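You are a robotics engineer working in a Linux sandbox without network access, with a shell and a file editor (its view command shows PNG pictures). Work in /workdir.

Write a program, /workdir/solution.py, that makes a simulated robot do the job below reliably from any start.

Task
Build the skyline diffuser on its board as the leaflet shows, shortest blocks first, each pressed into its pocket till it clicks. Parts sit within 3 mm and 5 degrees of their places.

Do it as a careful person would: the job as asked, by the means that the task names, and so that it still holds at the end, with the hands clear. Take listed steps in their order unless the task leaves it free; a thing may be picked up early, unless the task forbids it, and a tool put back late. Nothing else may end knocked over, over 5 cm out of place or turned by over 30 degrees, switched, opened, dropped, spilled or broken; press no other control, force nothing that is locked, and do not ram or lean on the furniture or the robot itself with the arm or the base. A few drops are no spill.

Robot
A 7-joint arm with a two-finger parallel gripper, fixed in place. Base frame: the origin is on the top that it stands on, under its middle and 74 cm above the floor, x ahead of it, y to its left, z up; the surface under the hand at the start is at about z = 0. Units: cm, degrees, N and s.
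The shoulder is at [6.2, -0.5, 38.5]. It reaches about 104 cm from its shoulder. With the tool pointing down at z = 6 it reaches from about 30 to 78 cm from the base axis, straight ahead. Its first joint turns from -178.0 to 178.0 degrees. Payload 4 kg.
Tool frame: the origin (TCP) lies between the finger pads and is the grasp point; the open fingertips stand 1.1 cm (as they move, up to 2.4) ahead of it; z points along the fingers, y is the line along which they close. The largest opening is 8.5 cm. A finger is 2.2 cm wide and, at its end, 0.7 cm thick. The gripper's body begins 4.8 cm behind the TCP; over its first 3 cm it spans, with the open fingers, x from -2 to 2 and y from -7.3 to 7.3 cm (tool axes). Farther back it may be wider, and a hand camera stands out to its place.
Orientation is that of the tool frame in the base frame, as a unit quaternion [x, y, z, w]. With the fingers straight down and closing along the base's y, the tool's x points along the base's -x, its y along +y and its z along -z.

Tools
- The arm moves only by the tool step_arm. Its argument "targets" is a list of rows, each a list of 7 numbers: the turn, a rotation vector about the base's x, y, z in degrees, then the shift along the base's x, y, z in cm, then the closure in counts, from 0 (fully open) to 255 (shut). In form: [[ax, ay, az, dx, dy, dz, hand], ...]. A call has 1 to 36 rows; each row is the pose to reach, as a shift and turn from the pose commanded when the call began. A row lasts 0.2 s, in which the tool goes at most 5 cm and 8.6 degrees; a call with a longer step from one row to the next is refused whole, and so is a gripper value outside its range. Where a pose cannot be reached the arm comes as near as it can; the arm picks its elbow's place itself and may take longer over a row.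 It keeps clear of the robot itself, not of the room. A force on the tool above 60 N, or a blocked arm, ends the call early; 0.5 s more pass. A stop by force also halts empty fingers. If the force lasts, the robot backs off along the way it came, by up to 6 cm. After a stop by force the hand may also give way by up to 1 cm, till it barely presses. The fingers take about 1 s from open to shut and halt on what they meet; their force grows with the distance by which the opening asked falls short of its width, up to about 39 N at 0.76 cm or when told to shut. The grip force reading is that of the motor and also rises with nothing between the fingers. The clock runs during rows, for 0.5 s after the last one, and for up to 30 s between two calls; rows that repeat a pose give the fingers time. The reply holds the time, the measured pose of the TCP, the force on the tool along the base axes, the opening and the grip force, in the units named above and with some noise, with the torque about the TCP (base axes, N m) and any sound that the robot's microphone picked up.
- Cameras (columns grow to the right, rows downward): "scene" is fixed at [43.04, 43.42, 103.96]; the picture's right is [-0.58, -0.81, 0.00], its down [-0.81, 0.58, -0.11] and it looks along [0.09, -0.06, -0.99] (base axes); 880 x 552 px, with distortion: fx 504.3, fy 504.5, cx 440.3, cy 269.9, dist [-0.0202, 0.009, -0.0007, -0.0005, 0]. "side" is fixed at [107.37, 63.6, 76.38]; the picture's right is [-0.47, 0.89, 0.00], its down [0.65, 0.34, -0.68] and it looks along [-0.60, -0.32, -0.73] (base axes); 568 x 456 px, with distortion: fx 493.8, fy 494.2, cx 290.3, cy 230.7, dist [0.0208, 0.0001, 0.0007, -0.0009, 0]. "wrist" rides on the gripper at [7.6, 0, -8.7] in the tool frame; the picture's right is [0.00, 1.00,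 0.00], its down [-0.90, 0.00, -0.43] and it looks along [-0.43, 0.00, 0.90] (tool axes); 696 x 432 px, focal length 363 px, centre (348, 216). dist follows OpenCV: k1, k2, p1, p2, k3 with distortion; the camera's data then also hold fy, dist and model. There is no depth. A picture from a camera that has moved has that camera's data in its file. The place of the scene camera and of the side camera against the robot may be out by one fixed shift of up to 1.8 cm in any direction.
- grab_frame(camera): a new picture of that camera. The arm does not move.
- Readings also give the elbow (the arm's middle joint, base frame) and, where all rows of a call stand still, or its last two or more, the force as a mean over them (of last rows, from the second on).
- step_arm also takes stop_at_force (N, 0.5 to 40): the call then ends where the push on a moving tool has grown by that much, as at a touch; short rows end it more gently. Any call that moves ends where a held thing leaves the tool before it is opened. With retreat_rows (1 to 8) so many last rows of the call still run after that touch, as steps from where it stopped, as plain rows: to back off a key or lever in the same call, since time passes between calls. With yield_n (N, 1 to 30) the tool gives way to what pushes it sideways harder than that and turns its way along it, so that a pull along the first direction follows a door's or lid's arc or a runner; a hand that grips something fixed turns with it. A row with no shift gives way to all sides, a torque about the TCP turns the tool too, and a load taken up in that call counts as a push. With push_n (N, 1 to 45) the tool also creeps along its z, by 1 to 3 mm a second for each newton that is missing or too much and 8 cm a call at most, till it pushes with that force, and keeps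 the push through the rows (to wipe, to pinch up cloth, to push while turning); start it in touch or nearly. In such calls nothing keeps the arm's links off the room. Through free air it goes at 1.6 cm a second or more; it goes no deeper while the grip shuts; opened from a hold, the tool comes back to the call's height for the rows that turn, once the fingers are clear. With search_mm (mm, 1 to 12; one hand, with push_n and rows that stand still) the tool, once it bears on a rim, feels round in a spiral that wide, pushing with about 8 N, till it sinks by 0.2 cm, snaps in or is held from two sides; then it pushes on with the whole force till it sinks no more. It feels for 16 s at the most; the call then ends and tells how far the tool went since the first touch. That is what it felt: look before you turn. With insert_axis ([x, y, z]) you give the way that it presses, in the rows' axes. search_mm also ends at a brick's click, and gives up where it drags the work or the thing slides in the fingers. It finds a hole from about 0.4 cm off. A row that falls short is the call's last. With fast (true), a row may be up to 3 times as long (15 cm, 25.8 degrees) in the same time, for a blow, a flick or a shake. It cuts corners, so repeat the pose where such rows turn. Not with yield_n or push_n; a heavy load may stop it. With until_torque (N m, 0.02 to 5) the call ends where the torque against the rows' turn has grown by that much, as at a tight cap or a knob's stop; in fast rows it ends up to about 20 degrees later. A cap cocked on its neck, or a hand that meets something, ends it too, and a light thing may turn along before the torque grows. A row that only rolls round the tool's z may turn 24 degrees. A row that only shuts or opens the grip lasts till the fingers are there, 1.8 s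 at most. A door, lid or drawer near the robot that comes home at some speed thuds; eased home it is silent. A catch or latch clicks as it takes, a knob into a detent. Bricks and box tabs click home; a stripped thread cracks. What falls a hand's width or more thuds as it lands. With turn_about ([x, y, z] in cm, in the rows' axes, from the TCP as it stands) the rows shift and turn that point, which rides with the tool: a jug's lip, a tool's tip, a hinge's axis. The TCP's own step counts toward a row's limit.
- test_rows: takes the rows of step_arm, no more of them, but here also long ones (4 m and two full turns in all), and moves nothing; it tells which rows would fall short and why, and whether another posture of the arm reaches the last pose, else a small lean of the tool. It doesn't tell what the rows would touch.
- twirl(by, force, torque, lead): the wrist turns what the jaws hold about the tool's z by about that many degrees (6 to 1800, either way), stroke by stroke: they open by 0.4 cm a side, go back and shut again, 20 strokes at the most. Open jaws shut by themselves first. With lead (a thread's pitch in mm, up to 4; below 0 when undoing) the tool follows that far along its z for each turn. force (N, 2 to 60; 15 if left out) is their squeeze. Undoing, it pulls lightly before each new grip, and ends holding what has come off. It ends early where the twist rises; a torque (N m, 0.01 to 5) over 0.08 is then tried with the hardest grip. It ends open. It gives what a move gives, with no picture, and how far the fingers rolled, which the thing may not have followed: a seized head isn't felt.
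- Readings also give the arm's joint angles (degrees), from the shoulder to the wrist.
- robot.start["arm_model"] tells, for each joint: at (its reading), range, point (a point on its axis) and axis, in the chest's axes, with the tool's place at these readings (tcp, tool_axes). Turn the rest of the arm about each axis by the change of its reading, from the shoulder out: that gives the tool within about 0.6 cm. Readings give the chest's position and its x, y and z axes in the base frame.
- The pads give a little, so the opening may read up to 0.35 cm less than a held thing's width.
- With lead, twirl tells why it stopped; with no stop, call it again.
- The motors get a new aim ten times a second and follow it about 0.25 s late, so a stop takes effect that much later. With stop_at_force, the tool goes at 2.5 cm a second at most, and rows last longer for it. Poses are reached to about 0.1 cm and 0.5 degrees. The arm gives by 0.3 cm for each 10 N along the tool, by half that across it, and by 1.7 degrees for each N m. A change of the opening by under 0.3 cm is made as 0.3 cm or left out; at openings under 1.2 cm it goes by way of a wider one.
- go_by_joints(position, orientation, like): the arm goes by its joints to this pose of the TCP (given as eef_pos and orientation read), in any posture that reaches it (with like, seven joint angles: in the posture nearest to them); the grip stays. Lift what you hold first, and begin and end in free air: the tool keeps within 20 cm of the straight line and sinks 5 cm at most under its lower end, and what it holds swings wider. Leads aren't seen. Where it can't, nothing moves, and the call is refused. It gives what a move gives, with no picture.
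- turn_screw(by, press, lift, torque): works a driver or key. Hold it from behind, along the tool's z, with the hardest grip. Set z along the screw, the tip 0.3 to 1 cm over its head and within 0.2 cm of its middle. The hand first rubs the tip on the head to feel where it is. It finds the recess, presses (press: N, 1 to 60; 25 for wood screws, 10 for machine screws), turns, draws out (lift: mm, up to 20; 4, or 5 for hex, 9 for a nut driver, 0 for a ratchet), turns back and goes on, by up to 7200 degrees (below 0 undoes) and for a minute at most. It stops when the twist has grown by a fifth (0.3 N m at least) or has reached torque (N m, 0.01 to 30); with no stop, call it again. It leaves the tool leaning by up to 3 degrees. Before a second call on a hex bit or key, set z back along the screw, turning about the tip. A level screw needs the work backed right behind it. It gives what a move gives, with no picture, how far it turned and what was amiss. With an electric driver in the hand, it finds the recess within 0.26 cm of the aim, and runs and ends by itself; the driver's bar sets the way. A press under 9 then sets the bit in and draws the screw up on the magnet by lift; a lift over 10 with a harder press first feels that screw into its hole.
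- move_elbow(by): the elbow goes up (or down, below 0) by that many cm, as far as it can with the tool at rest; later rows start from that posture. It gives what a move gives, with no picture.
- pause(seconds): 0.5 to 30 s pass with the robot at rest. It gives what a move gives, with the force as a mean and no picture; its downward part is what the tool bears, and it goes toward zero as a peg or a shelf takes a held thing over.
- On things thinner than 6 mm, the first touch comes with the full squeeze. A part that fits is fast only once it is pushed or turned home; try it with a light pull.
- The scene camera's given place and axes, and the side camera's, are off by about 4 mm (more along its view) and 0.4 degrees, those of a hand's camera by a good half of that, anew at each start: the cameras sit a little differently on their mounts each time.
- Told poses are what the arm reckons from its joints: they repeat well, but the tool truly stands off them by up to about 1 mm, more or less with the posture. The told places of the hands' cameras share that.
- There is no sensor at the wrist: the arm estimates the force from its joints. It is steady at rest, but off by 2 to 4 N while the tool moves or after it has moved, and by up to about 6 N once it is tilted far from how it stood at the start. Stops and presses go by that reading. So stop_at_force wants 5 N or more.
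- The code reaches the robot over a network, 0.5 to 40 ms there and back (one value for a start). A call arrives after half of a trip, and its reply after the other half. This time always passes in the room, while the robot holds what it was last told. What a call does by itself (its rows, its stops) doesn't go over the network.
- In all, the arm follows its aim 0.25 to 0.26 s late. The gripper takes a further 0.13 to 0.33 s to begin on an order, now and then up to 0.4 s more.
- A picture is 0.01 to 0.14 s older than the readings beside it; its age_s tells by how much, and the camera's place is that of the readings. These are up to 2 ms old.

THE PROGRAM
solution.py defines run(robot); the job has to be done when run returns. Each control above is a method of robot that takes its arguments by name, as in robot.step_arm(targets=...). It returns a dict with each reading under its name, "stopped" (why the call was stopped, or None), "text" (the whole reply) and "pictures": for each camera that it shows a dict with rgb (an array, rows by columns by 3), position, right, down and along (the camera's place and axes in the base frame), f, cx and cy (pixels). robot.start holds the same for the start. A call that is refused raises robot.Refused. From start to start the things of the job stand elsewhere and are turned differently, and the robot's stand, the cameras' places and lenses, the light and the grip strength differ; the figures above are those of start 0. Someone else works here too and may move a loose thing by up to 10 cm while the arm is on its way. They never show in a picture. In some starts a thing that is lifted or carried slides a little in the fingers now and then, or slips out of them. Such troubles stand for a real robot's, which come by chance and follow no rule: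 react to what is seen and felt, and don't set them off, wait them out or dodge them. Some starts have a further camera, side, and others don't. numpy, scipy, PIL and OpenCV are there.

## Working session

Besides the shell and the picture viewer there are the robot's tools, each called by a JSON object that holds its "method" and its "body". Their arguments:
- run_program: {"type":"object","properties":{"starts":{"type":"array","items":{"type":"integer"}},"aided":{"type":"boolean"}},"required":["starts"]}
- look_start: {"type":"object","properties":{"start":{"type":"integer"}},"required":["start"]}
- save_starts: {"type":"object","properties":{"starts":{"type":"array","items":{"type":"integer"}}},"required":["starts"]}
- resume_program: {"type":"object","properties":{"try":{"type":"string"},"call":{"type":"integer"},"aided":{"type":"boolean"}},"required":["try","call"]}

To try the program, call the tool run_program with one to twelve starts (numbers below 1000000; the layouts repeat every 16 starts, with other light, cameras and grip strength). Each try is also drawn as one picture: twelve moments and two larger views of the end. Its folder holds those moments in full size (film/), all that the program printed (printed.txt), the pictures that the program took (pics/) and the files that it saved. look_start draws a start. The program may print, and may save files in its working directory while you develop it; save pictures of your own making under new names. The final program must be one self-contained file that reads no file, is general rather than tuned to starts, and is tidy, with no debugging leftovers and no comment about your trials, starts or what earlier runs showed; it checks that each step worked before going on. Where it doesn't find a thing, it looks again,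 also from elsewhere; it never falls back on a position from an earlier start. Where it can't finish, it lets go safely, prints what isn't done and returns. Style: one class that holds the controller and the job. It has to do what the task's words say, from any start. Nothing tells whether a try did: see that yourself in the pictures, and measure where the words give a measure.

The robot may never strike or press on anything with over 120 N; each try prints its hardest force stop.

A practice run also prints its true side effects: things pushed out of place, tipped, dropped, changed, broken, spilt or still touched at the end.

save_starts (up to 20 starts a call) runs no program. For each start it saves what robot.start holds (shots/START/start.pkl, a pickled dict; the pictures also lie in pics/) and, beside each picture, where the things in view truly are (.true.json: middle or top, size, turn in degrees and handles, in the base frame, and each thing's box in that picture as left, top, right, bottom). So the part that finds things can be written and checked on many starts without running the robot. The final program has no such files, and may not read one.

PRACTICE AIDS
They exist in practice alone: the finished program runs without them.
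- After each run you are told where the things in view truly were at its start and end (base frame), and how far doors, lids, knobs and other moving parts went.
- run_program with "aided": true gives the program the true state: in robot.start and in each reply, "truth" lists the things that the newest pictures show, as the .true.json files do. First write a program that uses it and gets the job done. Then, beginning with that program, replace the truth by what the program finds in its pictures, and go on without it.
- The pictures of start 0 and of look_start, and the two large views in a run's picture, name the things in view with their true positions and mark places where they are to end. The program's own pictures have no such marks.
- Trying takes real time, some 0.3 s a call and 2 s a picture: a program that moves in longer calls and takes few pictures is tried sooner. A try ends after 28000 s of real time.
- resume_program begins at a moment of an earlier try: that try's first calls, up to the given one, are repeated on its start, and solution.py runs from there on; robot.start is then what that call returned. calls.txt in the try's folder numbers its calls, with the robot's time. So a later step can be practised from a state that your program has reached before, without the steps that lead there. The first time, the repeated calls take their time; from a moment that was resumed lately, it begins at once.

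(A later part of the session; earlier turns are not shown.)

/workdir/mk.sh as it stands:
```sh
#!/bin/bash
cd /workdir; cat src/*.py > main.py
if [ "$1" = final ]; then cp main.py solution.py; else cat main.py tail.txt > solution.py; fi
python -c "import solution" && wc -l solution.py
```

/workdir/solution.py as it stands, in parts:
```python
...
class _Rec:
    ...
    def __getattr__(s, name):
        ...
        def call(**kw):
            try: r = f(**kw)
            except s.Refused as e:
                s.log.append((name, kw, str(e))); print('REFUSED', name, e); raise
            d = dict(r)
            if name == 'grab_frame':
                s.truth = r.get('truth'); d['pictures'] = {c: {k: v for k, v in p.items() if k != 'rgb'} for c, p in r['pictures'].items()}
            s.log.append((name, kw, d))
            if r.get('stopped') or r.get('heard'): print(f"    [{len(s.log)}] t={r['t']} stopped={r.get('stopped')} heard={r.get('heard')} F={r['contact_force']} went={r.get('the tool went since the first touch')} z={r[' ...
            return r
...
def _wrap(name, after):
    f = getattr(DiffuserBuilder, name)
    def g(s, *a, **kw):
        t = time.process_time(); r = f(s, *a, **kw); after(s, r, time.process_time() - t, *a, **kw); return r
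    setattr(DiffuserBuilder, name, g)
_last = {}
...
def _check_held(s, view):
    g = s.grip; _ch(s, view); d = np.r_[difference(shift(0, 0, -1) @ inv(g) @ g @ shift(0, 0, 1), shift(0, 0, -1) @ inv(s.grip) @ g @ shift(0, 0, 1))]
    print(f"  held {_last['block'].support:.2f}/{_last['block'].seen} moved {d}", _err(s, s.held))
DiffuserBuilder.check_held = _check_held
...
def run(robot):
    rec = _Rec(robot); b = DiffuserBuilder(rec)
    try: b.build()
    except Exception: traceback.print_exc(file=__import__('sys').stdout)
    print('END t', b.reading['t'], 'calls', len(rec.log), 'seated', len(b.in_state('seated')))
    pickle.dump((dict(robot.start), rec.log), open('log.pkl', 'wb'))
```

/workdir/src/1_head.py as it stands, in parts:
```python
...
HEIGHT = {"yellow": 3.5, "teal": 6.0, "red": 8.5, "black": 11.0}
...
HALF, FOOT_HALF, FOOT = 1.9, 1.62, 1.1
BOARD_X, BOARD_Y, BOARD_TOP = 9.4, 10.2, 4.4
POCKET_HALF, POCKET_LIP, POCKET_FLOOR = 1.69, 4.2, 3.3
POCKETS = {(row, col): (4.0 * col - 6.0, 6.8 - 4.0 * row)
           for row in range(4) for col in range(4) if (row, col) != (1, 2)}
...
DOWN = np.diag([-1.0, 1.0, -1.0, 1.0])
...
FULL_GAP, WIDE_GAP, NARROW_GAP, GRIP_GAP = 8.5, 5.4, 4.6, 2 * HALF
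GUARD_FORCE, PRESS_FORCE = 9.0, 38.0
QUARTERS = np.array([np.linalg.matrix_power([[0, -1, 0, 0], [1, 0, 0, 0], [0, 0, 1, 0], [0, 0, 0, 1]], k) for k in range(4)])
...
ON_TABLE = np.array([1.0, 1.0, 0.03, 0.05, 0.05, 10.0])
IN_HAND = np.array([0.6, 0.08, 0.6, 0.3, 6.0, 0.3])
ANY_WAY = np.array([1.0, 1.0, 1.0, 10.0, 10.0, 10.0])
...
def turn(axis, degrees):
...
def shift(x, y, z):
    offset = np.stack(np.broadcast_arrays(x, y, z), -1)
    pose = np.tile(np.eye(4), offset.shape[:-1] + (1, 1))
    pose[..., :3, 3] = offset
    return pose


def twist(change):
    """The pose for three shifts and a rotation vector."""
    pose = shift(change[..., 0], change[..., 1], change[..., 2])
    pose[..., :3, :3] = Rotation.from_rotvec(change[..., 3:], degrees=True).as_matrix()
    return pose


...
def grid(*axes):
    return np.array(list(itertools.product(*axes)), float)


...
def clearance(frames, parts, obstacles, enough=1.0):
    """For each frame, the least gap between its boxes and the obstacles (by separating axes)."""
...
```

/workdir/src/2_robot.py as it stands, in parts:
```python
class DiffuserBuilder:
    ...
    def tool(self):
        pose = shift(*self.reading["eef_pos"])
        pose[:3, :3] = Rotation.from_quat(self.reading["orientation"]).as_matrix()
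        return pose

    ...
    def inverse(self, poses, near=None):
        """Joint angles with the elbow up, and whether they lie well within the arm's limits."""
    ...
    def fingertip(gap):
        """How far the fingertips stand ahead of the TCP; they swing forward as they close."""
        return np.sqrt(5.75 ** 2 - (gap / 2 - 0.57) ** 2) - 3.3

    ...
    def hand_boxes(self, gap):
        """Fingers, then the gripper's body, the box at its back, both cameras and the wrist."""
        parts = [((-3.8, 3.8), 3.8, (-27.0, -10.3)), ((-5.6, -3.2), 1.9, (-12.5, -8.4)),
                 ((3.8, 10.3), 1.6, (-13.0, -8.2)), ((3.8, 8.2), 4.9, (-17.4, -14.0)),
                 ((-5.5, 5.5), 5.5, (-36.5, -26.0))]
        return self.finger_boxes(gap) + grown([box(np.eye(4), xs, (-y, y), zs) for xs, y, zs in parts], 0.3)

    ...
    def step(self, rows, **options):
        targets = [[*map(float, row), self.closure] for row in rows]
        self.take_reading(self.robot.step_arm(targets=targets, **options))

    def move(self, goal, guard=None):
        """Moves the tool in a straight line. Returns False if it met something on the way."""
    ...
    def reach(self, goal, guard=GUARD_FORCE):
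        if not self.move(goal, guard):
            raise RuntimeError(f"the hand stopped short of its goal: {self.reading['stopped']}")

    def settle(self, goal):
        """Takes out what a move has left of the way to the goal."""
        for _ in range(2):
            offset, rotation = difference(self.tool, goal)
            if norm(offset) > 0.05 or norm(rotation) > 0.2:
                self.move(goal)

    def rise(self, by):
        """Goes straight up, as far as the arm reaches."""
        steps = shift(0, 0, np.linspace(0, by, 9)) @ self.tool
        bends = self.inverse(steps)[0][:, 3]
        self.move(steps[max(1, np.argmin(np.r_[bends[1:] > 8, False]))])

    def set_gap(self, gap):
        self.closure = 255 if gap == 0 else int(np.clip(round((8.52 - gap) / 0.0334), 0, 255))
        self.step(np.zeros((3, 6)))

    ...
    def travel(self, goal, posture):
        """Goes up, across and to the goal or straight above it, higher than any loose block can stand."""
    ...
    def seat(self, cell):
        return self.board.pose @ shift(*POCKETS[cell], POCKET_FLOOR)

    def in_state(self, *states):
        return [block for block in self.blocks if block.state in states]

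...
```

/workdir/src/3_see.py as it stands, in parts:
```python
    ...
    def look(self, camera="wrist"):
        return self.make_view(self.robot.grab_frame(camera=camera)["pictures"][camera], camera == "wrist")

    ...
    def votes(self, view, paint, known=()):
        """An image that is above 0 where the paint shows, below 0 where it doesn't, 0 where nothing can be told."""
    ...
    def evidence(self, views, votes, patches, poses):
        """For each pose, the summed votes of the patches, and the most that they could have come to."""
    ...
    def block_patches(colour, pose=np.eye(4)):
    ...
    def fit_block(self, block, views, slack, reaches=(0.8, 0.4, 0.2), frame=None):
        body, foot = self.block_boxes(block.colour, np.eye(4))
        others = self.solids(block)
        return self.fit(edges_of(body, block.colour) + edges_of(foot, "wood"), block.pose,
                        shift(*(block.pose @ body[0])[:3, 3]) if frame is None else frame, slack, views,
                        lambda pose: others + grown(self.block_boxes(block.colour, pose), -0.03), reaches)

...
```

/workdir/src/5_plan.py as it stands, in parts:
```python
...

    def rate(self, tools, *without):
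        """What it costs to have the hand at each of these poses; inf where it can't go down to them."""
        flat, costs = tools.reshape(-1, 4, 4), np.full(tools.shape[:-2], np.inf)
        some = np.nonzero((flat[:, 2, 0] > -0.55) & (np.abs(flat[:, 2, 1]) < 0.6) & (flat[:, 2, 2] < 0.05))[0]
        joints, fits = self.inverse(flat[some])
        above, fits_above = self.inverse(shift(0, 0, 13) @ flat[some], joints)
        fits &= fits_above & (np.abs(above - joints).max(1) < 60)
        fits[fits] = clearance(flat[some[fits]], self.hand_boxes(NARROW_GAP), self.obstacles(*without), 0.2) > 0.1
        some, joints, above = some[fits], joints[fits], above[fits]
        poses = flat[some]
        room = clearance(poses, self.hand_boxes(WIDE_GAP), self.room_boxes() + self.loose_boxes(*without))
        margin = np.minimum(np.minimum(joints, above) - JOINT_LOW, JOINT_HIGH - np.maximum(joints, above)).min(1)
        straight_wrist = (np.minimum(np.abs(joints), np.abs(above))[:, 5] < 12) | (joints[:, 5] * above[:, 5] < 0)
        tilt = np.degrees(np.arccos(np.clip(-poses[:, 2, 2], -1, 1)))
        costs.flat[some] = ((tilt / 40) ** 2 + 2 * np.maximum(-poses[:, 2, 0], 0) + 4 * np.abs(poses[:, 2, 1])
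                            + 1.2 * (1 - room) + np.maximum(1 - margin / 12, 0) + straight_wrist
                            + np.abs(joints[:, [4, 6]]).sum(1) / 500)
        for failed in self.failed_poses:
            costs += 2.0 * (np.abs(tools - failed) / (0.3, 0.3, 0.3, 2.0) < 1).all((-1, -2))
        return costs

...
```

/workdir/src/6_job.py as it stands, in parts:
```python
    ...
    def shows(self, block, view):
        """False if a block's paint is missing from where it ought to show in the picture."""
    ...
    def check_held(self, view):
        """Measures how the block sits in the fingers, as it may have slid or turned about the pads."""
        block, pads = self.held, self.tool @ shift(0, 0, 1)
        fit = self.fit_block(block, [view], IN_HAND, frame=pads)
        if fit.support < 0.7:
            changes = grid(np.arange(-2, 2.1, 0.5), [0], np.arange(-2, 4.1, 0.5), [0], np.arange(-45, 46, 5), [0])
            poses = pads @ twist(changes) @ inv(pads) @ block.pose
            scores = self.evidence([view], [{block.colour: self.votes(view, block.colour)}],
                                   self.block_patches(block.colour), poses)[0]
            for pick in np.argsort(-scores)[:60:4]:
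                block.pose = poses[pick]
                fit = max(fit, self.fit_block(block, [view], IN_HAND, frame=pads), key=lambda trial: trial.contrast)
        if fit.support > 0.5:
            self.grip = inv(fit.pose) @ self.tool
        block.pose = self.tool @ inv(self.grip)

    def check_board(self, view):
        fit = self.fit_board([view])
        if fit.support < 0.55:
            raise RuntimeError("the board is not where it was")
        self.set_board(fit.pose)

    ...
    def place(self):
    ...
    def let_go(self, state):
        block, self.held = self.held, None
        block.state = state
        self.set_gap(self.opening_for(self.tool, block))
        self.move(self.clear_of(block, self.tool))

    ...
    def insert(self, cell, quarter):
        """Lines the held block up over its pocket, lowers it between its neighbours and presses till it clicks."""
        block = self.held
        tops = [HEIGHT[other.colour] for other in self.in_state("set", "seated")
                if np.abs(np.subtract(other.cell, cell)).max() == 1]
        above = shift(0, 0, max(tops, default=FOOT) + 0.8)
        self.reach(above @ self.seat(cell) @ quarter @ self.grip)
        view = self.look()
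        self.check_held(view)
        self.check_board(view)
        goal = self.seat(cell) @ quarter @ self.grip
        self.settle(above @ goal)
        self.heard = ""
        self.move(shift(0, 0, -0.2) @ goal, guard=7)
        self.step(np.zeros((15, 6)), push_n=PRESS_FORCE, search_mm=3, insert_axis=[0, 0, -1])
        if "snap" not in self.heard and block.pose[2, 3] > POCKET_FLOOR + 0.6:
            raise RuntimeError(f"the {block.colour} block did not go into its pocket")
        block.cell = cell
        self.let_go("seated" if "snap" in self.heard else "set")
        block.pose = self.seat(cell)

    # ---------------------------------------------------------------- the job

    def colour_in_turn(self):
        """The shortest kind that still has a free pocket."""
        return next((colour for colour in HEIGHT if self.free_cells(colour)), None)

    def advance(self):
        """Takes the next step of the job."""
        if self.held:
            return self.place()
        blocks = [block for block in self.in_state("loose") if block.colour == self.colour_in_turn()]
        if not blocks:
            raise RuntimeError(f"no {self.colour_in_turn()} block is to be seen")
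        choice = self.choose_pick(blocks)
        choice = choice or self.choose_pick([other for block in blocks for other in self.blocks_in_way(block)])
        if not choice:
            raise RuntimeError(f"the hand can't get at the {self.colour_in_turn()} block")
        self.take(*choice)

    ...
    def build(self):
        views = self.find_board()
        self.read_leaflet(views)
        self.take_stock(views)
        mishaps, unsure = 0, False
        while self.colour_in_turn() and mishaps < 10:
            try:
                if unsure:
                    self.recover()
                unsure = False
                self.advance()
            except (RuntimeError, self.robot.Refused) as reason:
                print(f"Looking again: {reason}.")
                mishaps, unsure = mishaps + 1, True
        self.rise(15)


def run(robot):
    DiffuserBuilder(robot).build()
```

```bash
cd /workdir && cut -c1-330 runs/008_start13/printed.txt | sed 's/the force on the tool changed by as much as was asked; the commanded pose now lies on the row.s line, as far along as the tool got/FORCE/' | head -120
```

```text
BOARD [61.25 -8.39] [-0.07  0.09  0.64  0.2  -0.17 -0.13] 1.0 6 t 43.5
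MAP rybttb-rbyryyrtb [ 62.39 -23.34] 6
STOCK 15 views 6 cpu 7 [] t 43.5
PICK ('yellow', array([54.97,  8.93]), 'tilt', 0, 'lean', 0) cpu 0.1 [20] t 43.5
  loose 0.99/71 err [-0.08 -0.1  -0.07] tilt 0.0/0
  loose 0.97/144 err [-0.1  -0.06 -0.06] tilt 0.0/0
  PLACE (2, 3) cpu 0.0
  held 0.93/67 moved [-0.12  0.1   0.05  0.06  1.94 -0.03] err [-0.19 -0.16 -0.02] tilt 1.9/0
  board 1.00/316 moved [-0.01 -0.02  0.01]
  held 0.97/67 moved [ 0.03 -0.    0.01  0.13  0.15 -0.2 ] err [-0.13 -0.15 -0.08] tilt 0.6/2
  board 0.98/263 moved [0.01 0.02 0.  ]
    [42] t=89.3 stopped=stopped in row 6: FORCE heard=None F=[-1.7, -2.7, 1.1] went=None z=7.19
    [43] t=100.8 stopped=stopped in row 15: it sank and bears again, or is held from two sides; the commanded pose is now the measured one heard=snap F=[-1.3, -0.4, 1.4] went=[-0.54, 0.01, -0.57] z=6.58
  -> seated off seat [ 0.47 -0.1  -0.45]
PICK ('yellow', array([ 75.96, -18.6 ]), 'tilt', 8, 'lean', 8) cpu 0.0 [45] t 103.4
  loose 0.96/62 err [-0.13 -0.13 -0.06] tilt 0.0/0
  loose 0.97/133 err [-0.15 -0.11 -0.07] tilt 0.0/0
  PLACE (0, 1) cpu 0.0
  held 0.97/67 moved [-0.14  0.01 -0.02  0.18 -0.39 -0.09] err [ 0.05 -0.23 -0.15] tilt 0.4/0
  board 0.96/311 moved [-0.5  -0.06 -0.07]
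  held 0.92/67 moved [-0.02 -0.03 -0.    0.01 -0.04  0.12] err [-0.02 -0.29 -0.11] tilt 0.1/1
  board 1.00/209 moved [ 0.01 -0.04 -0.02]
    [67] t=145.8 stopped=stopped in row 15: it sank and bears again, or is held from two sides; the commanded pose is now the measured one heard=snap F=[-0.6, -0.3, -0.3] went=[-0.33, -0.29, -0.21] z=6.95
  -> seated off seat [ 0.28  0.25 -0.13]
PICK ('yellow', array([86.33,  9.32]), 'tilt', 23, 'lean', 23) cpu 0.0 [69] t 148.4
  loose 0.73/42 err [-0.12 -0.14 -0.09] tilt 0.0/0
  loose 0.96/104 err [-0.15 -0.09 -0.13] tilt 0.0/0
  PLACE (2, 1) cpu 0.0
  held 0.86/55 moved [-0.02  0.03  0.04 -0.03  0.82  0.05] err [-0.04 -0.02 -0.15] tilt 0.8/1
  board 0.91/346 moved [-0.18 -0.06 -1.23]
  held 0.81/54 moved [ 0.02  0.02 -0.   -0.01 -0.18 -0.07] err [-0.03 -0.03 -0.12] tilt 0.3/1
  board 0.92/281 moved [-0.01  0.02  0.03]
    [92] t=187.3 stopped=stopped in row 5: FORCE heard=None F=[-3.1, 1.0, 1.4] went=None z=7.9
    [93] t=203.6 stopped=stopped in row 15: it sank and bears again, or is held from two sides; the commanded pose is now the measured one heard=snap F=[-1.0, 0.6, -0.1] went=[-0.14, 0.12, -0.24] z=7.01
  -> seated off seat [ 0.12 -0.1  -0.21]
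PICK ('yellow', array([35.35,  2.09]), 'tilt', 7, 'lean', 8) cpu 0.0 [95] t 206.2
  loose 1.00/62 err [-0.05 -0.18 -0.07] tilt 0.0/0
  loose 0.99/133 err [-0.08 -0.19 -0.07] tilt 0.0/0
  PLACE (3, 0) cpu 0.0
  held 0.90/67 moved [ 0.16  0.03  0.03 -0.03 -0.24  0.04] err [-0.03  0.03 -0.06] tilt 0.3/0
  board 0.96/380 moved [-0.12  0.03  0.  ]
  held 0.91/66 moved [-0.02  0.03  0.01 -0.05 -0.14 -0.02] err [-0.07 -0.01 -0.01] tilt 0.3/0
  board 0.97/287 moved [-0.03  0.04 -0.01]
    [118] t=252.4 stopped=stopped in row 10: FORCE heard=None F=[-0.9, -0.2, 0.4] went=None z=7.8
    [119] t=262.9 stopped=stopped in row 15: it sank and bears again, or is held from two sides; the commanded pose is now the measured one heard=snap F=[-3.3, -0.5, 1.8] went=[-0.35, -0.04, -0.21] z=7.0
  -> seated off seat [ 0.28 -0.08 -0.12]
PICK ('teal', array([76.33,  1.86]), 'tilt', 0, 'lean', 0) cpu 0.1 [121] t 265.6
  loose 0.99/87 err [-0.1  -0.15 -0.03] tilt 0.0/0
  loose 0.98/176 err [-0.11 -0.15 -0.06] tilt 0.0/0
  PLACE (3, 2) cpu 0.0
  held 0.96/84 moved [ 0.04  0.03  0.02 -0.1   1.08 -0.06] err [-0.07  0.04 -0.02] tilt 0.9/0
  board 0.92/376 moved [-0.23 -0.09  0.46]
  held 0.96/84 moved [-0.04  0.04  0.01 -0.16 -0.29 -0.06] err [-0.11  0.04 -0.03] tilt 0.2/1
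  board 0.87/325 moved [-0.01  0.02 -0.03]
    [144] t=298.6 stopped=stopped in row 10: FORCE heard=None F=[-2.0, 0.2, 2.3] went=None z=9.24
    [145] t=302.7 stopped=stopped in row 15: it sank and bears again, or is held from two sides; the commanded pose is now the measured one heard=snap F=[-2.9, 0.6, 2.9] went=[-0.09, 0.04, -0.86] z=8.38
  -> seated off seat [ 0.11 -0.08 -0.12]
PICK ('teal', array([38.43, -8.91]), 'tilt', 0, 'lean', 0) cpu 0.1 [147] t 305.5
  loose 0.90/86 err [-0.14 -0.16 -0.01] tilt 0.0/0
  loose 0.93/154 err [-0.14 -0.17 -0.05] tilt 0.0/0
  PLACE (0, 3) cpu 0.0
  held 0.98/83 moved [-0.09  0.11 -0.02  0.24  1.01 -0.17] err [-0.2  -0.17 -0.08] tilt 0.9/1
  board 0.94/360 moved [-0.06 -0.04  0.25]
  held 0.94/83 moved [ 0.03  0.   -0.02  0.09 -0.35 -0.05] err [-0.2  -0.2  -0.07] tilt 0.3/1
  board 0.95/220 moved [ 0.01 -0.02 -0.2 ]
    [170] t=339.4 stopped=stopped in row 5: FORCE heard=None F=[-0.2, -1.2, 1.1] went=None z=9.24
    [171] t=342.2 stopped=stopped in row 12: it sank and bears again, or is held from two sides; the commanded pose is now the measured one heard=None F=[-2.2, -0.8, -0.7] went=[-0.13, -0.01, -0.86] z=8.36
  -> set off seat [ 0.1  -0.01 -0.13]
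    [172] t=343.7 stopped=None heard=snap F=[-2.5, -1.0, -0.5] went=None z=8.36
PICK ('teal', array([ 40.59, -16.01]), 'tilt', 7, 'lean', 8) cpu 0.0 [173] t 344.8
  loose 1.00/78 err [-0.14 -0.09 -0.02] tilt 0.0/0
  loose 0.98/165 err [-0.15 -0.08 -0.05] tilt 0.0/0
  PLACE (1, 0) cpu 0.0
  held 0.98/80 moved [-0.17 -0.04 -0.01  0.1  -0.08  0.2 ] err [-0.07 -0.23 -0.11] tilt 0.4/0
  board 0.95/390 moved [-0.03 -0.06  0.05]
  held 0.98/80 moved [-0.01  0.    0.02  0.06  0.11  0.17] err [ 0.02 -0.29 -0.08] tilt 0.4/0
  board 0.95/325 moved [0.01 0.02 0.13]
    [196] t=377.3 stopped=stopped in row 10: FORCE heard=None F=[0.2, 0.0, -0.2] went=None z=9.33
    [197] t=381.1 stopped=stopped in row 15: it sank and bears again, or is held from two sides; the commanded pose is now the measured one heard=snap F=[1.0, 1.2, 0.6] went=[0.01, -0.05, -0.81] z=8.53
  -> seated off seat [ 0.03  0.1  -0.15]
PICK ('red', array([43.98,  2.82]), 'tilt', 0, 'lean', 0) cpu 0.1 [199] t 383.8
  loose 0.96/101 err [-0.18 -0.14 -0.08] tilt 0.0/0
  loose 0.97/202 err [-0.19 -0.14 -0.1 ] tilt 0.0/0
  PLACE (1, 3) cpu 0.0
  held 0.97/96 moved [-0.09  0.11 -0.06  0.37  0.61 -0.12] err [-0.2  -0.18 -0.07] tilt 0.7/0
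  board 0.90/410 moved [ 0.01  0.02 -0.23]
  held 0.98/94 moved [-0.02  0.02 -0.    0.15  0.06 -0.06] err [-0.14 -0.11 -0.11] tilt 0.0/1
  board 0.90/378 moved [-0.02  0.01  0.03]
    [222] t=416.0 stopped=stopped in row 16: FORCE heard=None F=[-1.2, 0.0, 1.7] went=None z=12.03
  -> set off seat [-0.02 -0.01  0.09]
PICK ('red', array([64.95,  9.43]), 'tilt', 0, 'lean', 0) cpu 0.1 [225] t 436.3
  loose 0.98/101 err [-0.09 -0.16 -0.08] tilt 0.0/0
  loose 0.97/202 err [-0.12 -0.15 -0.12] tilt 0.0/0
  PLACE (2, 2) cpu 0.0
  held 0.90/97 moved [ 0.02  0.04 -0.09  0.39  0.73  0.1 ] err [-0.09  0.01 -0.04] tilt 1.1/1
  board 0.84/462 moved [-0.01 -0.   -0.15]
  held 0.94/96 moved [-0.01 -0.   -0.01  0.12  0.08 -0.11] err [-0.03  0.08 -0.08] tilt 0.4/1
  board 0.86/438 moved [0.   0.02 0.04]
    [245] t=465.3 stopped=stopped in row 21: FORCE heard=None F=[-0.9, 0.9, 1.3] went=None z=11.0
  -> set off seat [-0.03 -0.    0.11]
PICK ('red', array([83.33,  0.11]), 'tilt', 15, 'lean', 15) cpu 0.0 [248] t 485.4
  loose 0.94/92 err [-0.12 -0.1  -0.07] tilt 0.0/0
  loose 0.95/184 err [-0.11 -0.11 -0.1 ] tilt 0.0/0
  PLACE (3, 1) cpu 0.0
  held 0.88/85 moved [-0.02  0.09  0.03  0.41  0.26  0.  ] err [-0.15 -0.17 -0.12] tilt 0.4/1
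  board 0.88/379 moved [ 0.01 -0.02  0.  ]
  held 0.91/85 moved [-0.01  0.   -0.03  0.21 -0.03 -0.  ] err [-0.2  -0.17 -0.05] tilt 0.2/0
  board 0.88/371 moved [-0.04 -0.01 -0.03]
    [271] t=518.1 stopped=stopped in row 21: FORCE heard=None F=[-1.1, 1.4, -0.8] went=None z=11.84
  -> set off seat [-0.05 -0.02  0.07]
PICK ('red', array([ 82.73, -17.55]), 'tilt', 15, 'lean', 15) cpu 0.0 [274] t 538.7
  loose 0.98/92 err [-0.16 -0.15 -0.06] tilt 0.0/0
  loose 0.98/184 err [-0.18 -0.15 -0.11] tilt 0.0/0
  PLACE (0, 0) cpu 0.0
  held 1.00/85 moved [-0.07 -0.03 -0.    0.29  0.01  0.37] err [-0.04 -0.28 -0.1 ] tilt 0.3/0
  board 0.87/489 moved [ 0.03 -0.02  0.11]
  held 1.00/85 moved [-0.02  0.02  0.01  0.23  0.07  0.15] err [ 0.04 -0.29 -0.12] tilt 0.3/0
  board 0.89/452 moved [ 0.02 -0.    0.05]
    [297] t=572.1 stopped=stopped in row 16: FORCE heard=None F=[0.3, -1.4, 1.7] went=None z=11.26
  -> set off seat [-0.02  0.05 -0.05]
```

View /workdir/runs/008_start13/film.png

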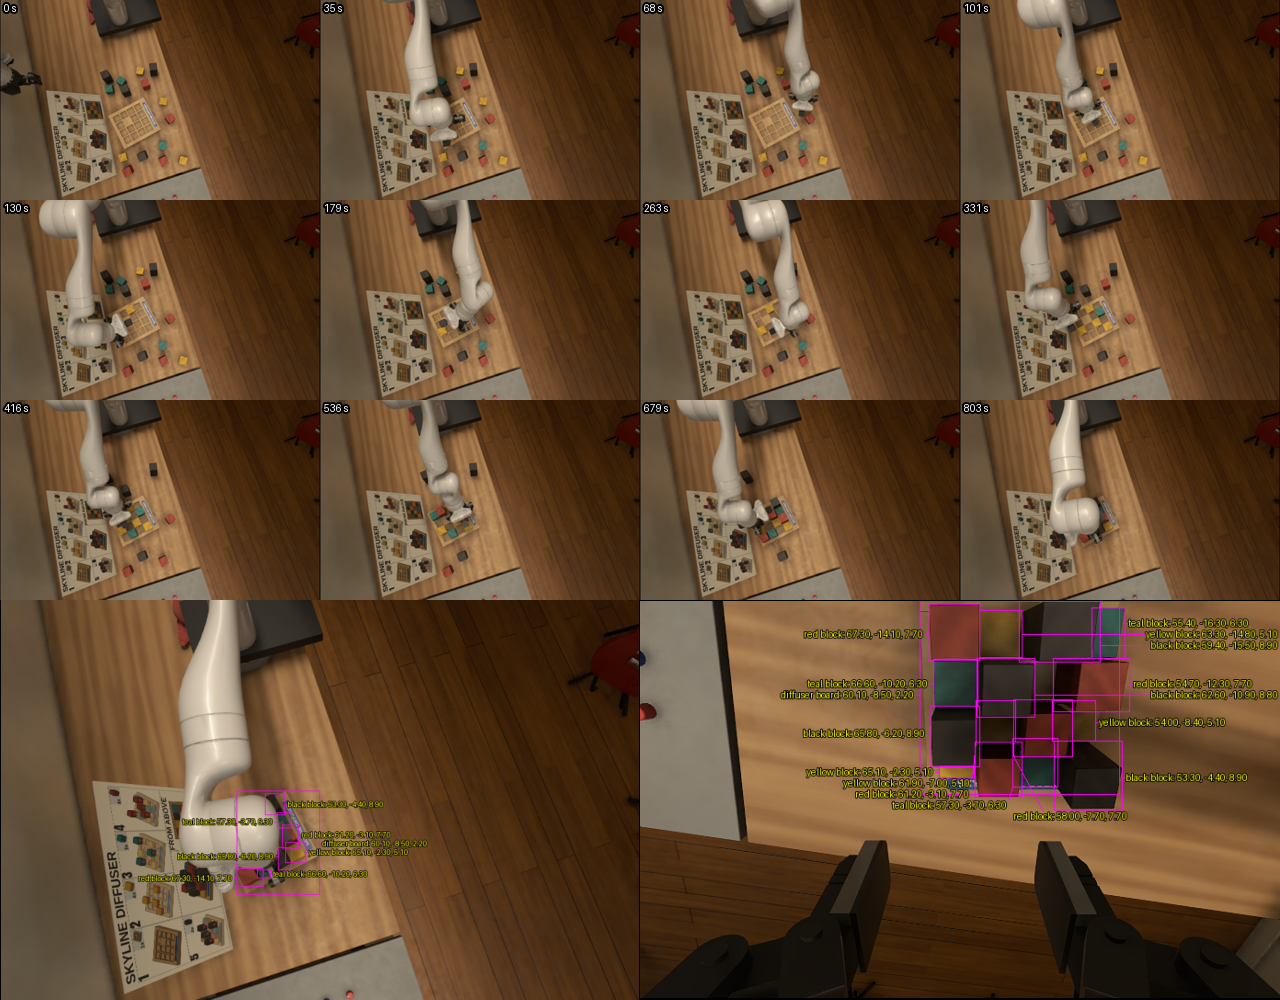

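```bash
cd /workdir && python - <<'E'
s=open('src/6_job.py').read()
a=s.index("        goal = self.seat(cell) @ quarter @ self.grip\n        self.settle"); b=s.index("    # ---------------------------------------------------------------- the job")
s=s[:a]+'''        self.settle(above @ self.seat(cell) @ quarter @ self.grip)
        self.heard = ""
        for search in (True, True, False):
            self.move(shift(0, 0, POCKET_FLOOR - 0.2 - block.pose[2, 3]) @ self.tool, guard=7)
            if block.pose[2, 3] < BOARD_TOP - 0.1:
                break
            if not search:
                raise RuntimeError(f"the {block.colour} block did not go into its pocket")
            self.step(np.zeros((5, 6)), push_n=14, search_mm=3, insert_axis=[0, 0, -1])
        for force in (30, 34, 38):
            if "snap" not in self.heard:
                self.press(force)
        block.cell = cell
        self.let_go("set")
        block.pose = self.seat(cell)
        self.note_sounds(block)

    def note_sounds(self, block):
        """A click means that the block is home; a pop that some block has come loose."""
        if "snap" in self.heard:
            block.state = "seated"
        if "pop" in self.heard:
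            for other in self.in_state("seated"):
                other.state = "set"
        self.heard = ""

    def press_home(self, block):
        """Presses a block that stands in its pocket with the shut fingertips."""
        spin, lean = grid(np.arange(0, 360, 15), [0, 10, 20, 30]).T
        touches = (shift(0, 0, HEIGHT[block.colour] + 1.1 * np.sin(np.radians(lean))) @ turn("z", spin)
                   @ turn("y", lean) @ DOWN @ shift(0, 0, -self.fingertip(0)))
        costs = self.rate(block.pose @ touches, block, gap=0)
        if not np.isfinite(costs.min()):
            print(f"The {block.colour} block in pocket {block.cell} can't be reached to press it again.")
            block.state = "seated"
            return
        touch = touches[np.argmin(costs)]
        self.attempted = block.pose @ touch
        self.set_gap(FULL_GAP)
        self.travel(shift(0, 0, 4) @ block.pose @ touch, self.inverse((block.pose @ touch)[None])[0][0])
        view = self.look()
        self.check_board(view)
        if self.shows(block, view):
            self.set_gap(0)
            self.reach(shift(0, 0, 2.5) @ block.pose @ touch)
            self.move(shift(0, 0, -0.4) @ block.pose @ touch, guard=7)
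            for _ in range(3):
                if "snap" not in self.heard and (self.tool @ inv(touch))[2, 3] < BOARD_TOP:
                    self.press(45)
            if abs((self.tool @ inv(touch))[2, 3] - POCKET_FLOOR) < 0.4:
                block.state = "seated"
            self.rise(3)
            self.note_sounds(block)
            if block.state == "seated":
                return
        block.state = "loose"
        raise RuntimeError(f"the {block.colour} block does not sit in its pocket")

'''+s[b:]
s=s.replace('''            return self.place()
''','''            return self.place()
        if self.in_state("set"):
            return self.press_home(min(self.in_state("set"), key=lambda block: HEIGHT[block.colour]))
''')
s=s.replace("while self.colour_in_turn() and mishaps < 10:","while len(self.in_state(\"seated\")) < len(POCKETS) and mishaps < 10:")
a=s.index("        block, pads = self.held"); b=s.index("    def check_board")
s=s[:a]+'''        block, pads = self.held, self.tool @ shift(0, 0, 1)
        expected = block.pose
        steady, fit = (self.fit_block(block, [view], slack, frame=pads) for slack in (ACROSS_PADS, IN_HAND))
        if fit.support < 0.7:
            changes = grid(np.arange(-2, 2.1, 0.5), [0], np.arange(-2, 4.1, 0.5), [0], np.arange(-45, 46, 5), [0])
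            poses = pads @ twist(changes) @ inv(pads) @ expected
            scores = self.evidence([view], [{block.colour: self.votes(view, block.colour)}],
                                   self.block_patches(block.colour), poses)[0]
            for pick in np.argsort(-scores)[:60:4]:
                block.pose = poses[pick]
                fit = max(fit, self.fit_block(block, [view], IN_HAND, frame=pads), key=lambda trial: trial.contrast)
        turned = norm(fit.pose[:3, 2] - expected[:3, 2]) * (HEIGHT[block.colour] - FOOT)
        if turned < 0.14 and steady.support > fit.support - 0.12:
            fit = steady
        if fit.support > 0.5:
            self.grip = inv(fit.pose) @ self.tool
        block.pose = self.tool @ inv(self.grip)

'''+s[b:]
open('src/6_job.py','w').write(s)
s=open('src/1_head.py').read()
s=s.replace("IN_HAND = np.array([0.6, 0.08, 0.6, 0.3, 6.0, 0.3])","IN_HAND = np.array([0.6, 0.08, 0.6, 0.02, 6.0, 0.02])\nACROSS_PADS = np.array([0.6, 0.08, 0.6, 0.02, 0.02, 0.02])")
s=s.replace("GUARD_FORCE, PRESS_FORCE = 9.0, 38.0","GUARD_FORCE = 9.0\nGIVE = 0.015  # cm per N across the tool; twice that along it")
open('src/1_head.py','w').write(s)
s=open('src/2_robot.py').read()
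s=s.replace('''    def set_gap(self, gap):''','''    def press(self, force):
        """Presses straight down with about that force, by aiming past the touch by what the arm gives, and lets off."""
        start, push = self.tool, np.array([0, 0, -force])
        stroke = GIVE * (push + start[:3, 2] * (start[:3, 2] @ push))
        self.step([np.r_[0, 0, 0, stroke * min(1, i / 7)] for i in range(1, 11)])
        if not self.reading["stopped"]:
            back = self.tool[:3, 3] - start[:3, 3] - stroke
            self.step([np.r_[0, 0, 0, back * min(1, i / 3)] for i in range(1, 5)])

    def set_gap(self, gap):''')
open('src/2_robot.py','w').write(s)
s=open('src/5_plan.py').read()
s=s.replace("def rate(self, tools, *without):","def rate(self, tools, *without, gap=NARROW_GAP):")
s=s.replace("clearance(flat[some[fits]], self.hand_boxes(NARROW_GAP)","clearance(flat[some[fits]], self.hand_boxes(gap)")
open('src/5_plan.py','w').write(s)
s=open('tail.txt').read()
s=s.replace('''            if r.get('stopped') or r.get('heard'): print(f"    [{len(s.log)}] t={r['t']} stopped={r.get('stopped')} heard={r.get('heard')} F={r['contact_force']} went={r.get('the tool went since the first touch')} z={r['eef_pos'][2]}")''',
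'''            st = r.get('stopped') or ''
            if 'as much as was asked' in st: st = 'touch'
            if name != 'grab_frame' and (st or r.get('heard') or norm(r['contact_force']) > 9 or 'search_mm' in kw): print(f"    [{len(s.log)}] {'SEARCH ' * ('search_mm' in kw)}{st} {r.get('heard') or ''} F={r['contact_force']} {r.get('the tool went since the first touch') or ''} z={r['eef_pos'][2]}")''')
s=s.replace('''    print(f"  held {_last['block'].support:.2f}/{_last['block'].seen} moved {d}"''','''    print(f"  held {_last['block'].support:.2f}/{_last['block'].seen} moved {d[[0,1,2,4]]}"''')
s=s.replace("    print('END t'","    print('\\n' * 1500 + ' ' * 3000)\n    print('END t'")
s=s.replace("def run(robot):","_wrap('press_home', lambda s, r, t, k: print('PRESSED HOME', k.cell, k.state))\ndef run(robot):")
s=s.replace("print('\\n' * 1500 + ' ' * 3000)","pass")
open('tail.txt','w').write(s)
E
./mk.sh
```

```text
1327 solution.py
```

{"method": "run_program", "body": {"starts": [13,0], "aided": true}}

```text
start 13: the program ran to its end; ended at 884 s after 536 calls; force stops 0; side effects: none; picture: runs/009_start13/film.png
truly, at the start (base frame, cm): diffuser board middle [61.3, -8.3, 2.2], turned -169.0 degrees; yellow block middle [55.0, 9.0, 1.8], turned -114.0 degrees; yellow block middle [86.4, 9.5, 1.8], turned 147.0 degrees; yellow block middle [35.4, 2.2, 1.8], turned 153.0 degrees; yellow block middle [76.0, -18.5, 1.8], turned -179.0 degrees; teal block middle [76.3, 2.0, 3.0], turned 166.0 degrees; teal block middle [38.5, -8.8, 3.0], turned -142.0 degrees; teal block middle [40.7, -15.9, 3.0], turned 172.0 degrees; red block middle [65.0, 9.5, 4.3], turned -160.0 degrees; red block middle [83.3, 0.2, 4.3], turned -171.0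 degrees; red block middle [44.1, 2.9, 4.3], turned -175.0 degrees; red block middle [82.8, -17.4, 4.3], turned -170.0 degrees; black block middle [38.0, 9.1, 5.5], turned 169.0 degrees; black block middle [78.1, -8.6, 5.5], turned -176.0 degrees; black block middle [44.7, -7.9, 5.5], turned -176.0 degrees; black block middle [34.7, -15.2, 5.5], turned -172.0 degrees
truly, at the end (base frame, cm): diffuser board middle [61.4, -8.4, 2.2], turned -169.0 degrees; yellow block middle [55.2, -8.3, 5.1], turned -79.0 degrees; yellow block middle [63.1, -6.8, 5.1], turned 101.0 degrees; yellow block middle [66.2, -2.1, 5.1], turned 11.0 degrees; yellow block middle [64.7, -14.6, 5.1], turned -79.0 degrees; teal block middle [58.4, -3.6, 6.3], turned 101.0 degrees; teal block middle [56.8, -16.2, 6.3], turned -169.0 degrees; teal block middle [67.8, -9.9, 6.3], turned -78.0 degrees; red block middle [59.2, -7.6, 7.6], turned 101.0 degrees; red block middle [62.3, -2.9, 7.6], turned -169.0 degrees; red block middle [56.0, -12.3, 7.6], turned -169.0 degrees; red block middle [68.6, -13.9, 7.6], turned -79.0 degrees; black block middle [60.7, -15.4, 8.8], turned -79.0 degrees; black block middle [63.9, -10.7, 8.8], turned -169.0 degrees; black block middle [54.5, -4.4, 8.8], turned -169.0 degrees; black block middle [67.0, -6.0, 8.8], turned 101.0 degrees
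0
  loose 0.99/115 err [-0.17 -0.08 -0.07] tilt 0.0/0
  loose 0.99/230 err [-0.18 -0.07 -0.11] tilt 0.0/0
  PLACE (3, 3) cpu 0.0
  held 0.95/110 moved [-0.21  0.05  0.    0.01] err [-0.24 -0.15 -0.1 ] tilt 0.1/1
  board 0.88/417 moved [-0.   -0.02 -0.02]
  held 0.95/110 moved [ 0.04  0.02 -0.03  0.01] err [-0.19 -0.16 -0.05] tilt 0.5/0
  board 0.91/422 moved [ 0.02  0.   -0.01]
    [438] touch  F=[-1.0, -0.8, 0.0]  z=13.56
    [439]  snap F=[-6.5, -1.5, 14.9]  z=13.38
  -> set off seat [ 0.06  0.   -0.1 ]
PICK ('black', array([37.91,  8.94]), 'tilt', 0, 'lean', 0) cpu 0.1 [442] t 728.9
  loose 0.99/115 err [-0.11 -0.11 -0.05] tilt 0.0/0
  loose 0.97/230 err [-0.13 -0.1  -0.09] tilt 0.0/0
  PLACE (0, 2) cpu 0.0
  held 0.96/107 moved [-0.12 -0.04 -0.16  0.  ] err [ 0.02 -0.26 -0.1 ] tilt 0.2/1
  board 0.85/359 moved [ 0.03 -0.01  0.17]
  held 0.95/108 moved [0.03 0.   0.02 0.  ] err [ 0.03 -0.27 -0.07] tilt 0.1/1
  board 0.84/361 moved [-0.   -0.02 -0.05]
    [464]  snap F=[-5.2, 1.3, 18.4]  z=13.32
  -> set off seat [-0.02  0.07 -0.03]
PICK ('black', array([78.1 , -8.78]), 'tilt', 8, 'lean', 8) cpu 0.0 [467] t 770.7
  loose 0.98/106 err [-0.14 -0.16 -0.02] tilt 0.0/0
  loose 0.98/212 err [-0.15 -0.16 -0.08] tilt 0.0/0
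  PLACE (1, 1) cpu 0.0
  held 0.91/108 moved [ 0.03  0.05  0.06 -0.  ] err [-0.13 -0.12 -0.08] tilt 0.2/1
  board 0.92/433 moved [-0.03  0.04  0.05]
  held 0.92/99 moved [-0.03  0.03 -0.01  0.  ] err [-0.13 -0.21 -0.12] tilt 0.1/1
  board 0.90/428 moved [-0.02 -0.02 -0.  ]
    [489] touch  F=[-0.6, -2.4, 0.6]  z=14.3
    [492]   F=[-5.2, 1.1, 14.9]  z=13.67
    [494]  snap F=[-11.4, 1.1, 18.2]  z=13.53
  -> set off seat [-0.07 -0.01 -0.14]
PICK ('black', array([ 34.57, -15.34]), 'tilt', 0, 'lean', 0) cpu 0.0 [497] t 818.1
  loose 0.98/106 err [-0.19 -0.12 -0.06] tilt 0.0/0
  loose 0.98/221 err [-0.2  -0.11 -0.1 ] tilt 0.0/0
  PLACE (2, 0) cpu 0.0
  held 0.91/109 moved [ 0.04  0.02 -0.08  0.01] err [-0.06  0.02 -0.09] tilt 0.1/1
  board 0.87/467 moved [ 0.04  0.   -0.23]
  held 0.96/108 moved [ 0.03  0.   -0.01  0.01] err [-0.04  0.02 -0.04] tilt 0.1/1
  board 0.88/460 moved [ 0.03  0.01 -0.01]
    [517] touch  F=[-1.6, -0.4, -0.2]  z=14.07
    [520]   F=[-5.9, 0.1, 14.7]  z=13.47
    [522]   F=[-7.3, 0.6, 16.3]  z=13.45
  -> set off seat [-0.08 -0.12  0.05]
  board 0.94/562 moved [-0.04 -0.01  0.12]
    [533]  snap F=[-7.6, -0.6, 26.5]  z=16.71
    [534]   F=[-3.2, -1.2, 9.4]  z=16.71
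PRESSED HOME (2, 0) seated
END t 883.8 calls 536 seated 15

start 0: the program ran to its end; ended at 1532 s after 787 calls; force stops 0; side effects: none; picture: runs/009_start0/film.png
truly, at the start (base frame, cm): diffuser board middle [55.2, 21.6, 2.2], turned -174.0 degrees; yellow block middle [50.4, 42.1, 1.8], turned 108.0 degrees; yellow block middle [80.7, 38.2, 1.8], turned 165.0 degrees; yellow block middle [43.3, 40.9, 1.8], turned -149.0 degrees; yellow block middle [71.1, 13.5, 1.8], turned -154.0 degrees; teal block middle [70.4, 32.5, 1.9], turned 73.0 degrees; teal block middle [26.2, 26.9, 1.9], turned 110.0 degrees; teal block middle [41.3, 10.8, 3.0], turned 177.0 degrees; red block middle [60.7, 42.2, 4.3], turned -139.0 degrees; red block middle [78.0, 21.3, 4.3], turned -162.0 degrees; red block middle [39.5, 31.8, 4.3], turned -172.0 degrees; red block middle [73.9, 2.0, 4.3], turned 167.0 degrees; black block middle [32.6, 39.6, 5.5], turned 167.0 degrees; black block middle [77.0, 29.0, 5.5], turned -166.0 degrees; black block middle [37.6, 23.4, 5.5], turned -173.0 degrees; black block middle [33.4, 12.7, 5.5], turned 175.0 degrees
truly, at the end (base frame, cm): diffuser board middle [55.3, 21.7, 2.2], turned -174.0 degrees; yellow block middle [57.1, 23.1, 5.1], turned 96.0 degrees; yellow block middle [60.7, 27.5, 5.1], turned 96.0 degrees; yellow block middle [57.9, 15.1, 5.1], turned -84.0 degrees; yellow block middle [49.2, 22.3, 5.1], turned -174.0 degrees; teal block middle [52.7, 26.6, 6.3], turned 6.0 degrees; teal block middle [61.5, 19.5, 6.3], turned -84.0 degrees; teal block middle [50.0, 14.3, 6.3], turned -174.0 degrees; red block middle [49.6, 18.3, 7.6], turned -174.0 degrees; red block middle [56.7, 27.1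, 7.6], turned -174.0 degrees; red block middle [53.1, 22.7, 7.6], turned 96.0 degrees; red block middle [61.9, 15.5, 7.6], turned -84.0 degrees; black block middle [48.8, 26.2, 8.8], turned 96.0 degrees; black block middle [54.0, 14.7, 8.8], turned -84.0 degrees; black block middle [57.5, 19.1, 8.8], turned -84.0 degrees; black block middle [61.1, 23.5, 8.8], turned -84.0 degrees

  board 0.94/615 moved [ 0.03 -0.    0.12]
    [678]  snap F=[-8.9, -4.5, 27.0]  z=14.19
PRESSED HOME (3, 1) seated
PICK ('black', array([63.26,  2.32]), 'tilt', 0, 'lean', 0) cpu 0.2 [680] t 1362.5
  loose 0.99/115 err [-0.01 -0.17 -0.06] tilt 0.0/0
  loose 0.99/230 err [-0.05 -0.17 -0.09] tilt 0.0/0
  PLACE (0, 2) cpu 0.0
  held 0.96/108 moved [-0.27  0.13 -0.03  0.  ] err [ 0.23 -0.22 -0.07] tilt 0.2/0
  board 0.85/382 moved [0.05 0.01 0.05]
  held 0.98/109 moved [ 0.   -0.02  0.02  0.  ] err [ 0.18 -0.3  -0.12] tilt 0.5/1
  board 0.83/411 moved [-0.01 -0.02  0.05]
    [700] touch  F=[-0.3, 1.1, 1.1]  z=13.51
    [701]  snap F=[-4.3, -0.6, 16.2]  z=13.4
  -> set off seat [-0.04  0.17 -0.08]
PICK ('black', array([32.72, 39.54]), 'tilt', 0, 'lean', 0) cpu 0.1 [704] t 1397.6
  loose 0.99/115 err [ 0.13 -0.16 -0.04] tilt 0.0/0
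  loose 0.99/230 err [ 0.14 -0.18 -0.09] tilt 0.1/0
  PLACE (3, 3) cpu 0.0
  held 0.95/109 moved [0.08 0.11 0.1  0.98] err [-0.06 -0.14 -0.17] tilt 1.0/1
  board 0.92/499 moved [-0.01  0.01 -0.07]
  held 0.97/109 moved [-0.03  0.03  0.01  0.  ] err [-0.07 -0.16 -0.18] tilt 0.6/1
  board 0.92/468 moved [-0.01 -0.01 -0.02]
    [726] touch  F=[-0.8, -0.2, -1.0]  z=14.27
    [729]  snap F=[-7.7, -2.2, 16.0]  z=13.47
  -> set off seat [ 0.18 -0.02 -0.17]
PICK ('black', array([37.74, 23.22]), 'tilt', 0, 'lean', 0) cpu 0.1 [732] t 1437.4
  loose 0.99/115 err [ 0.02 -0.19 -0.02] tilt 0.0/0
  loose 0.99/230 err [ 0.   -0.18 -0.08] tilt 0.0/0
  PLACE (1, 1) cpu 0.0
  held 0.95/109 moved [-0.23  0.11  0.01  0.01] err [ 0.19 -0.27 -0.1 ] tilt 0.0/0
  board 0.90/431 moved [ 0.03  0.02 -0.04]
  held 0.93/109 moved [ 0.    0.   -0.01  0.01] err [ 0.11 -0.26 -0.08] tilt 0.5/1
  board 0.88/437 moved [-0.02 -0.    0.06]
    [755]   F=[-2.3, -0.3, 17.8]  z=13.53
    [757]   F=[-4.5, -1.2, 21.6]  z=13.53
    [758]  snap F=[1.0, -1.6, 3.7]  z=13.39
  -> set off seat [-0.04  0.13 -0.11]
PICK ('black', array([33.53, 12.58]), 'tilt', 8, 'lean', 8) cpu 0.0 [760] t 1480.6
  loose 0.98/106 err [ 0.08 -0.02 -0.04] tilt 0.0/0
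  loose 0.98/212 err [ 0.07  0.01 -0.08] tilt 0.0/0
  PLACE (2, 0) cpu 0.0
  held 0.98/107 moved [-0.    0.12 -0.01  0.  ] err [ 0.   -0.17 -0.12] tilt 0.5/0
  board 0.89/347 moved [-0.01  0.02 -0.17]
  held 0.95/107 moved [-0.    0.02 -0.02  0.  ] err [-0.03 -0.11 -0.09] tilt 0.0/0
  board 0.89/349 moved [-0.01 -0.    0.01]
    [783]  snap F=[-9.0, -3.1, 15.4]  z=13.46
  -> set off seat [-0.01  0.01 -0.11]
END t 1532.3 calls 787 seated 15
```

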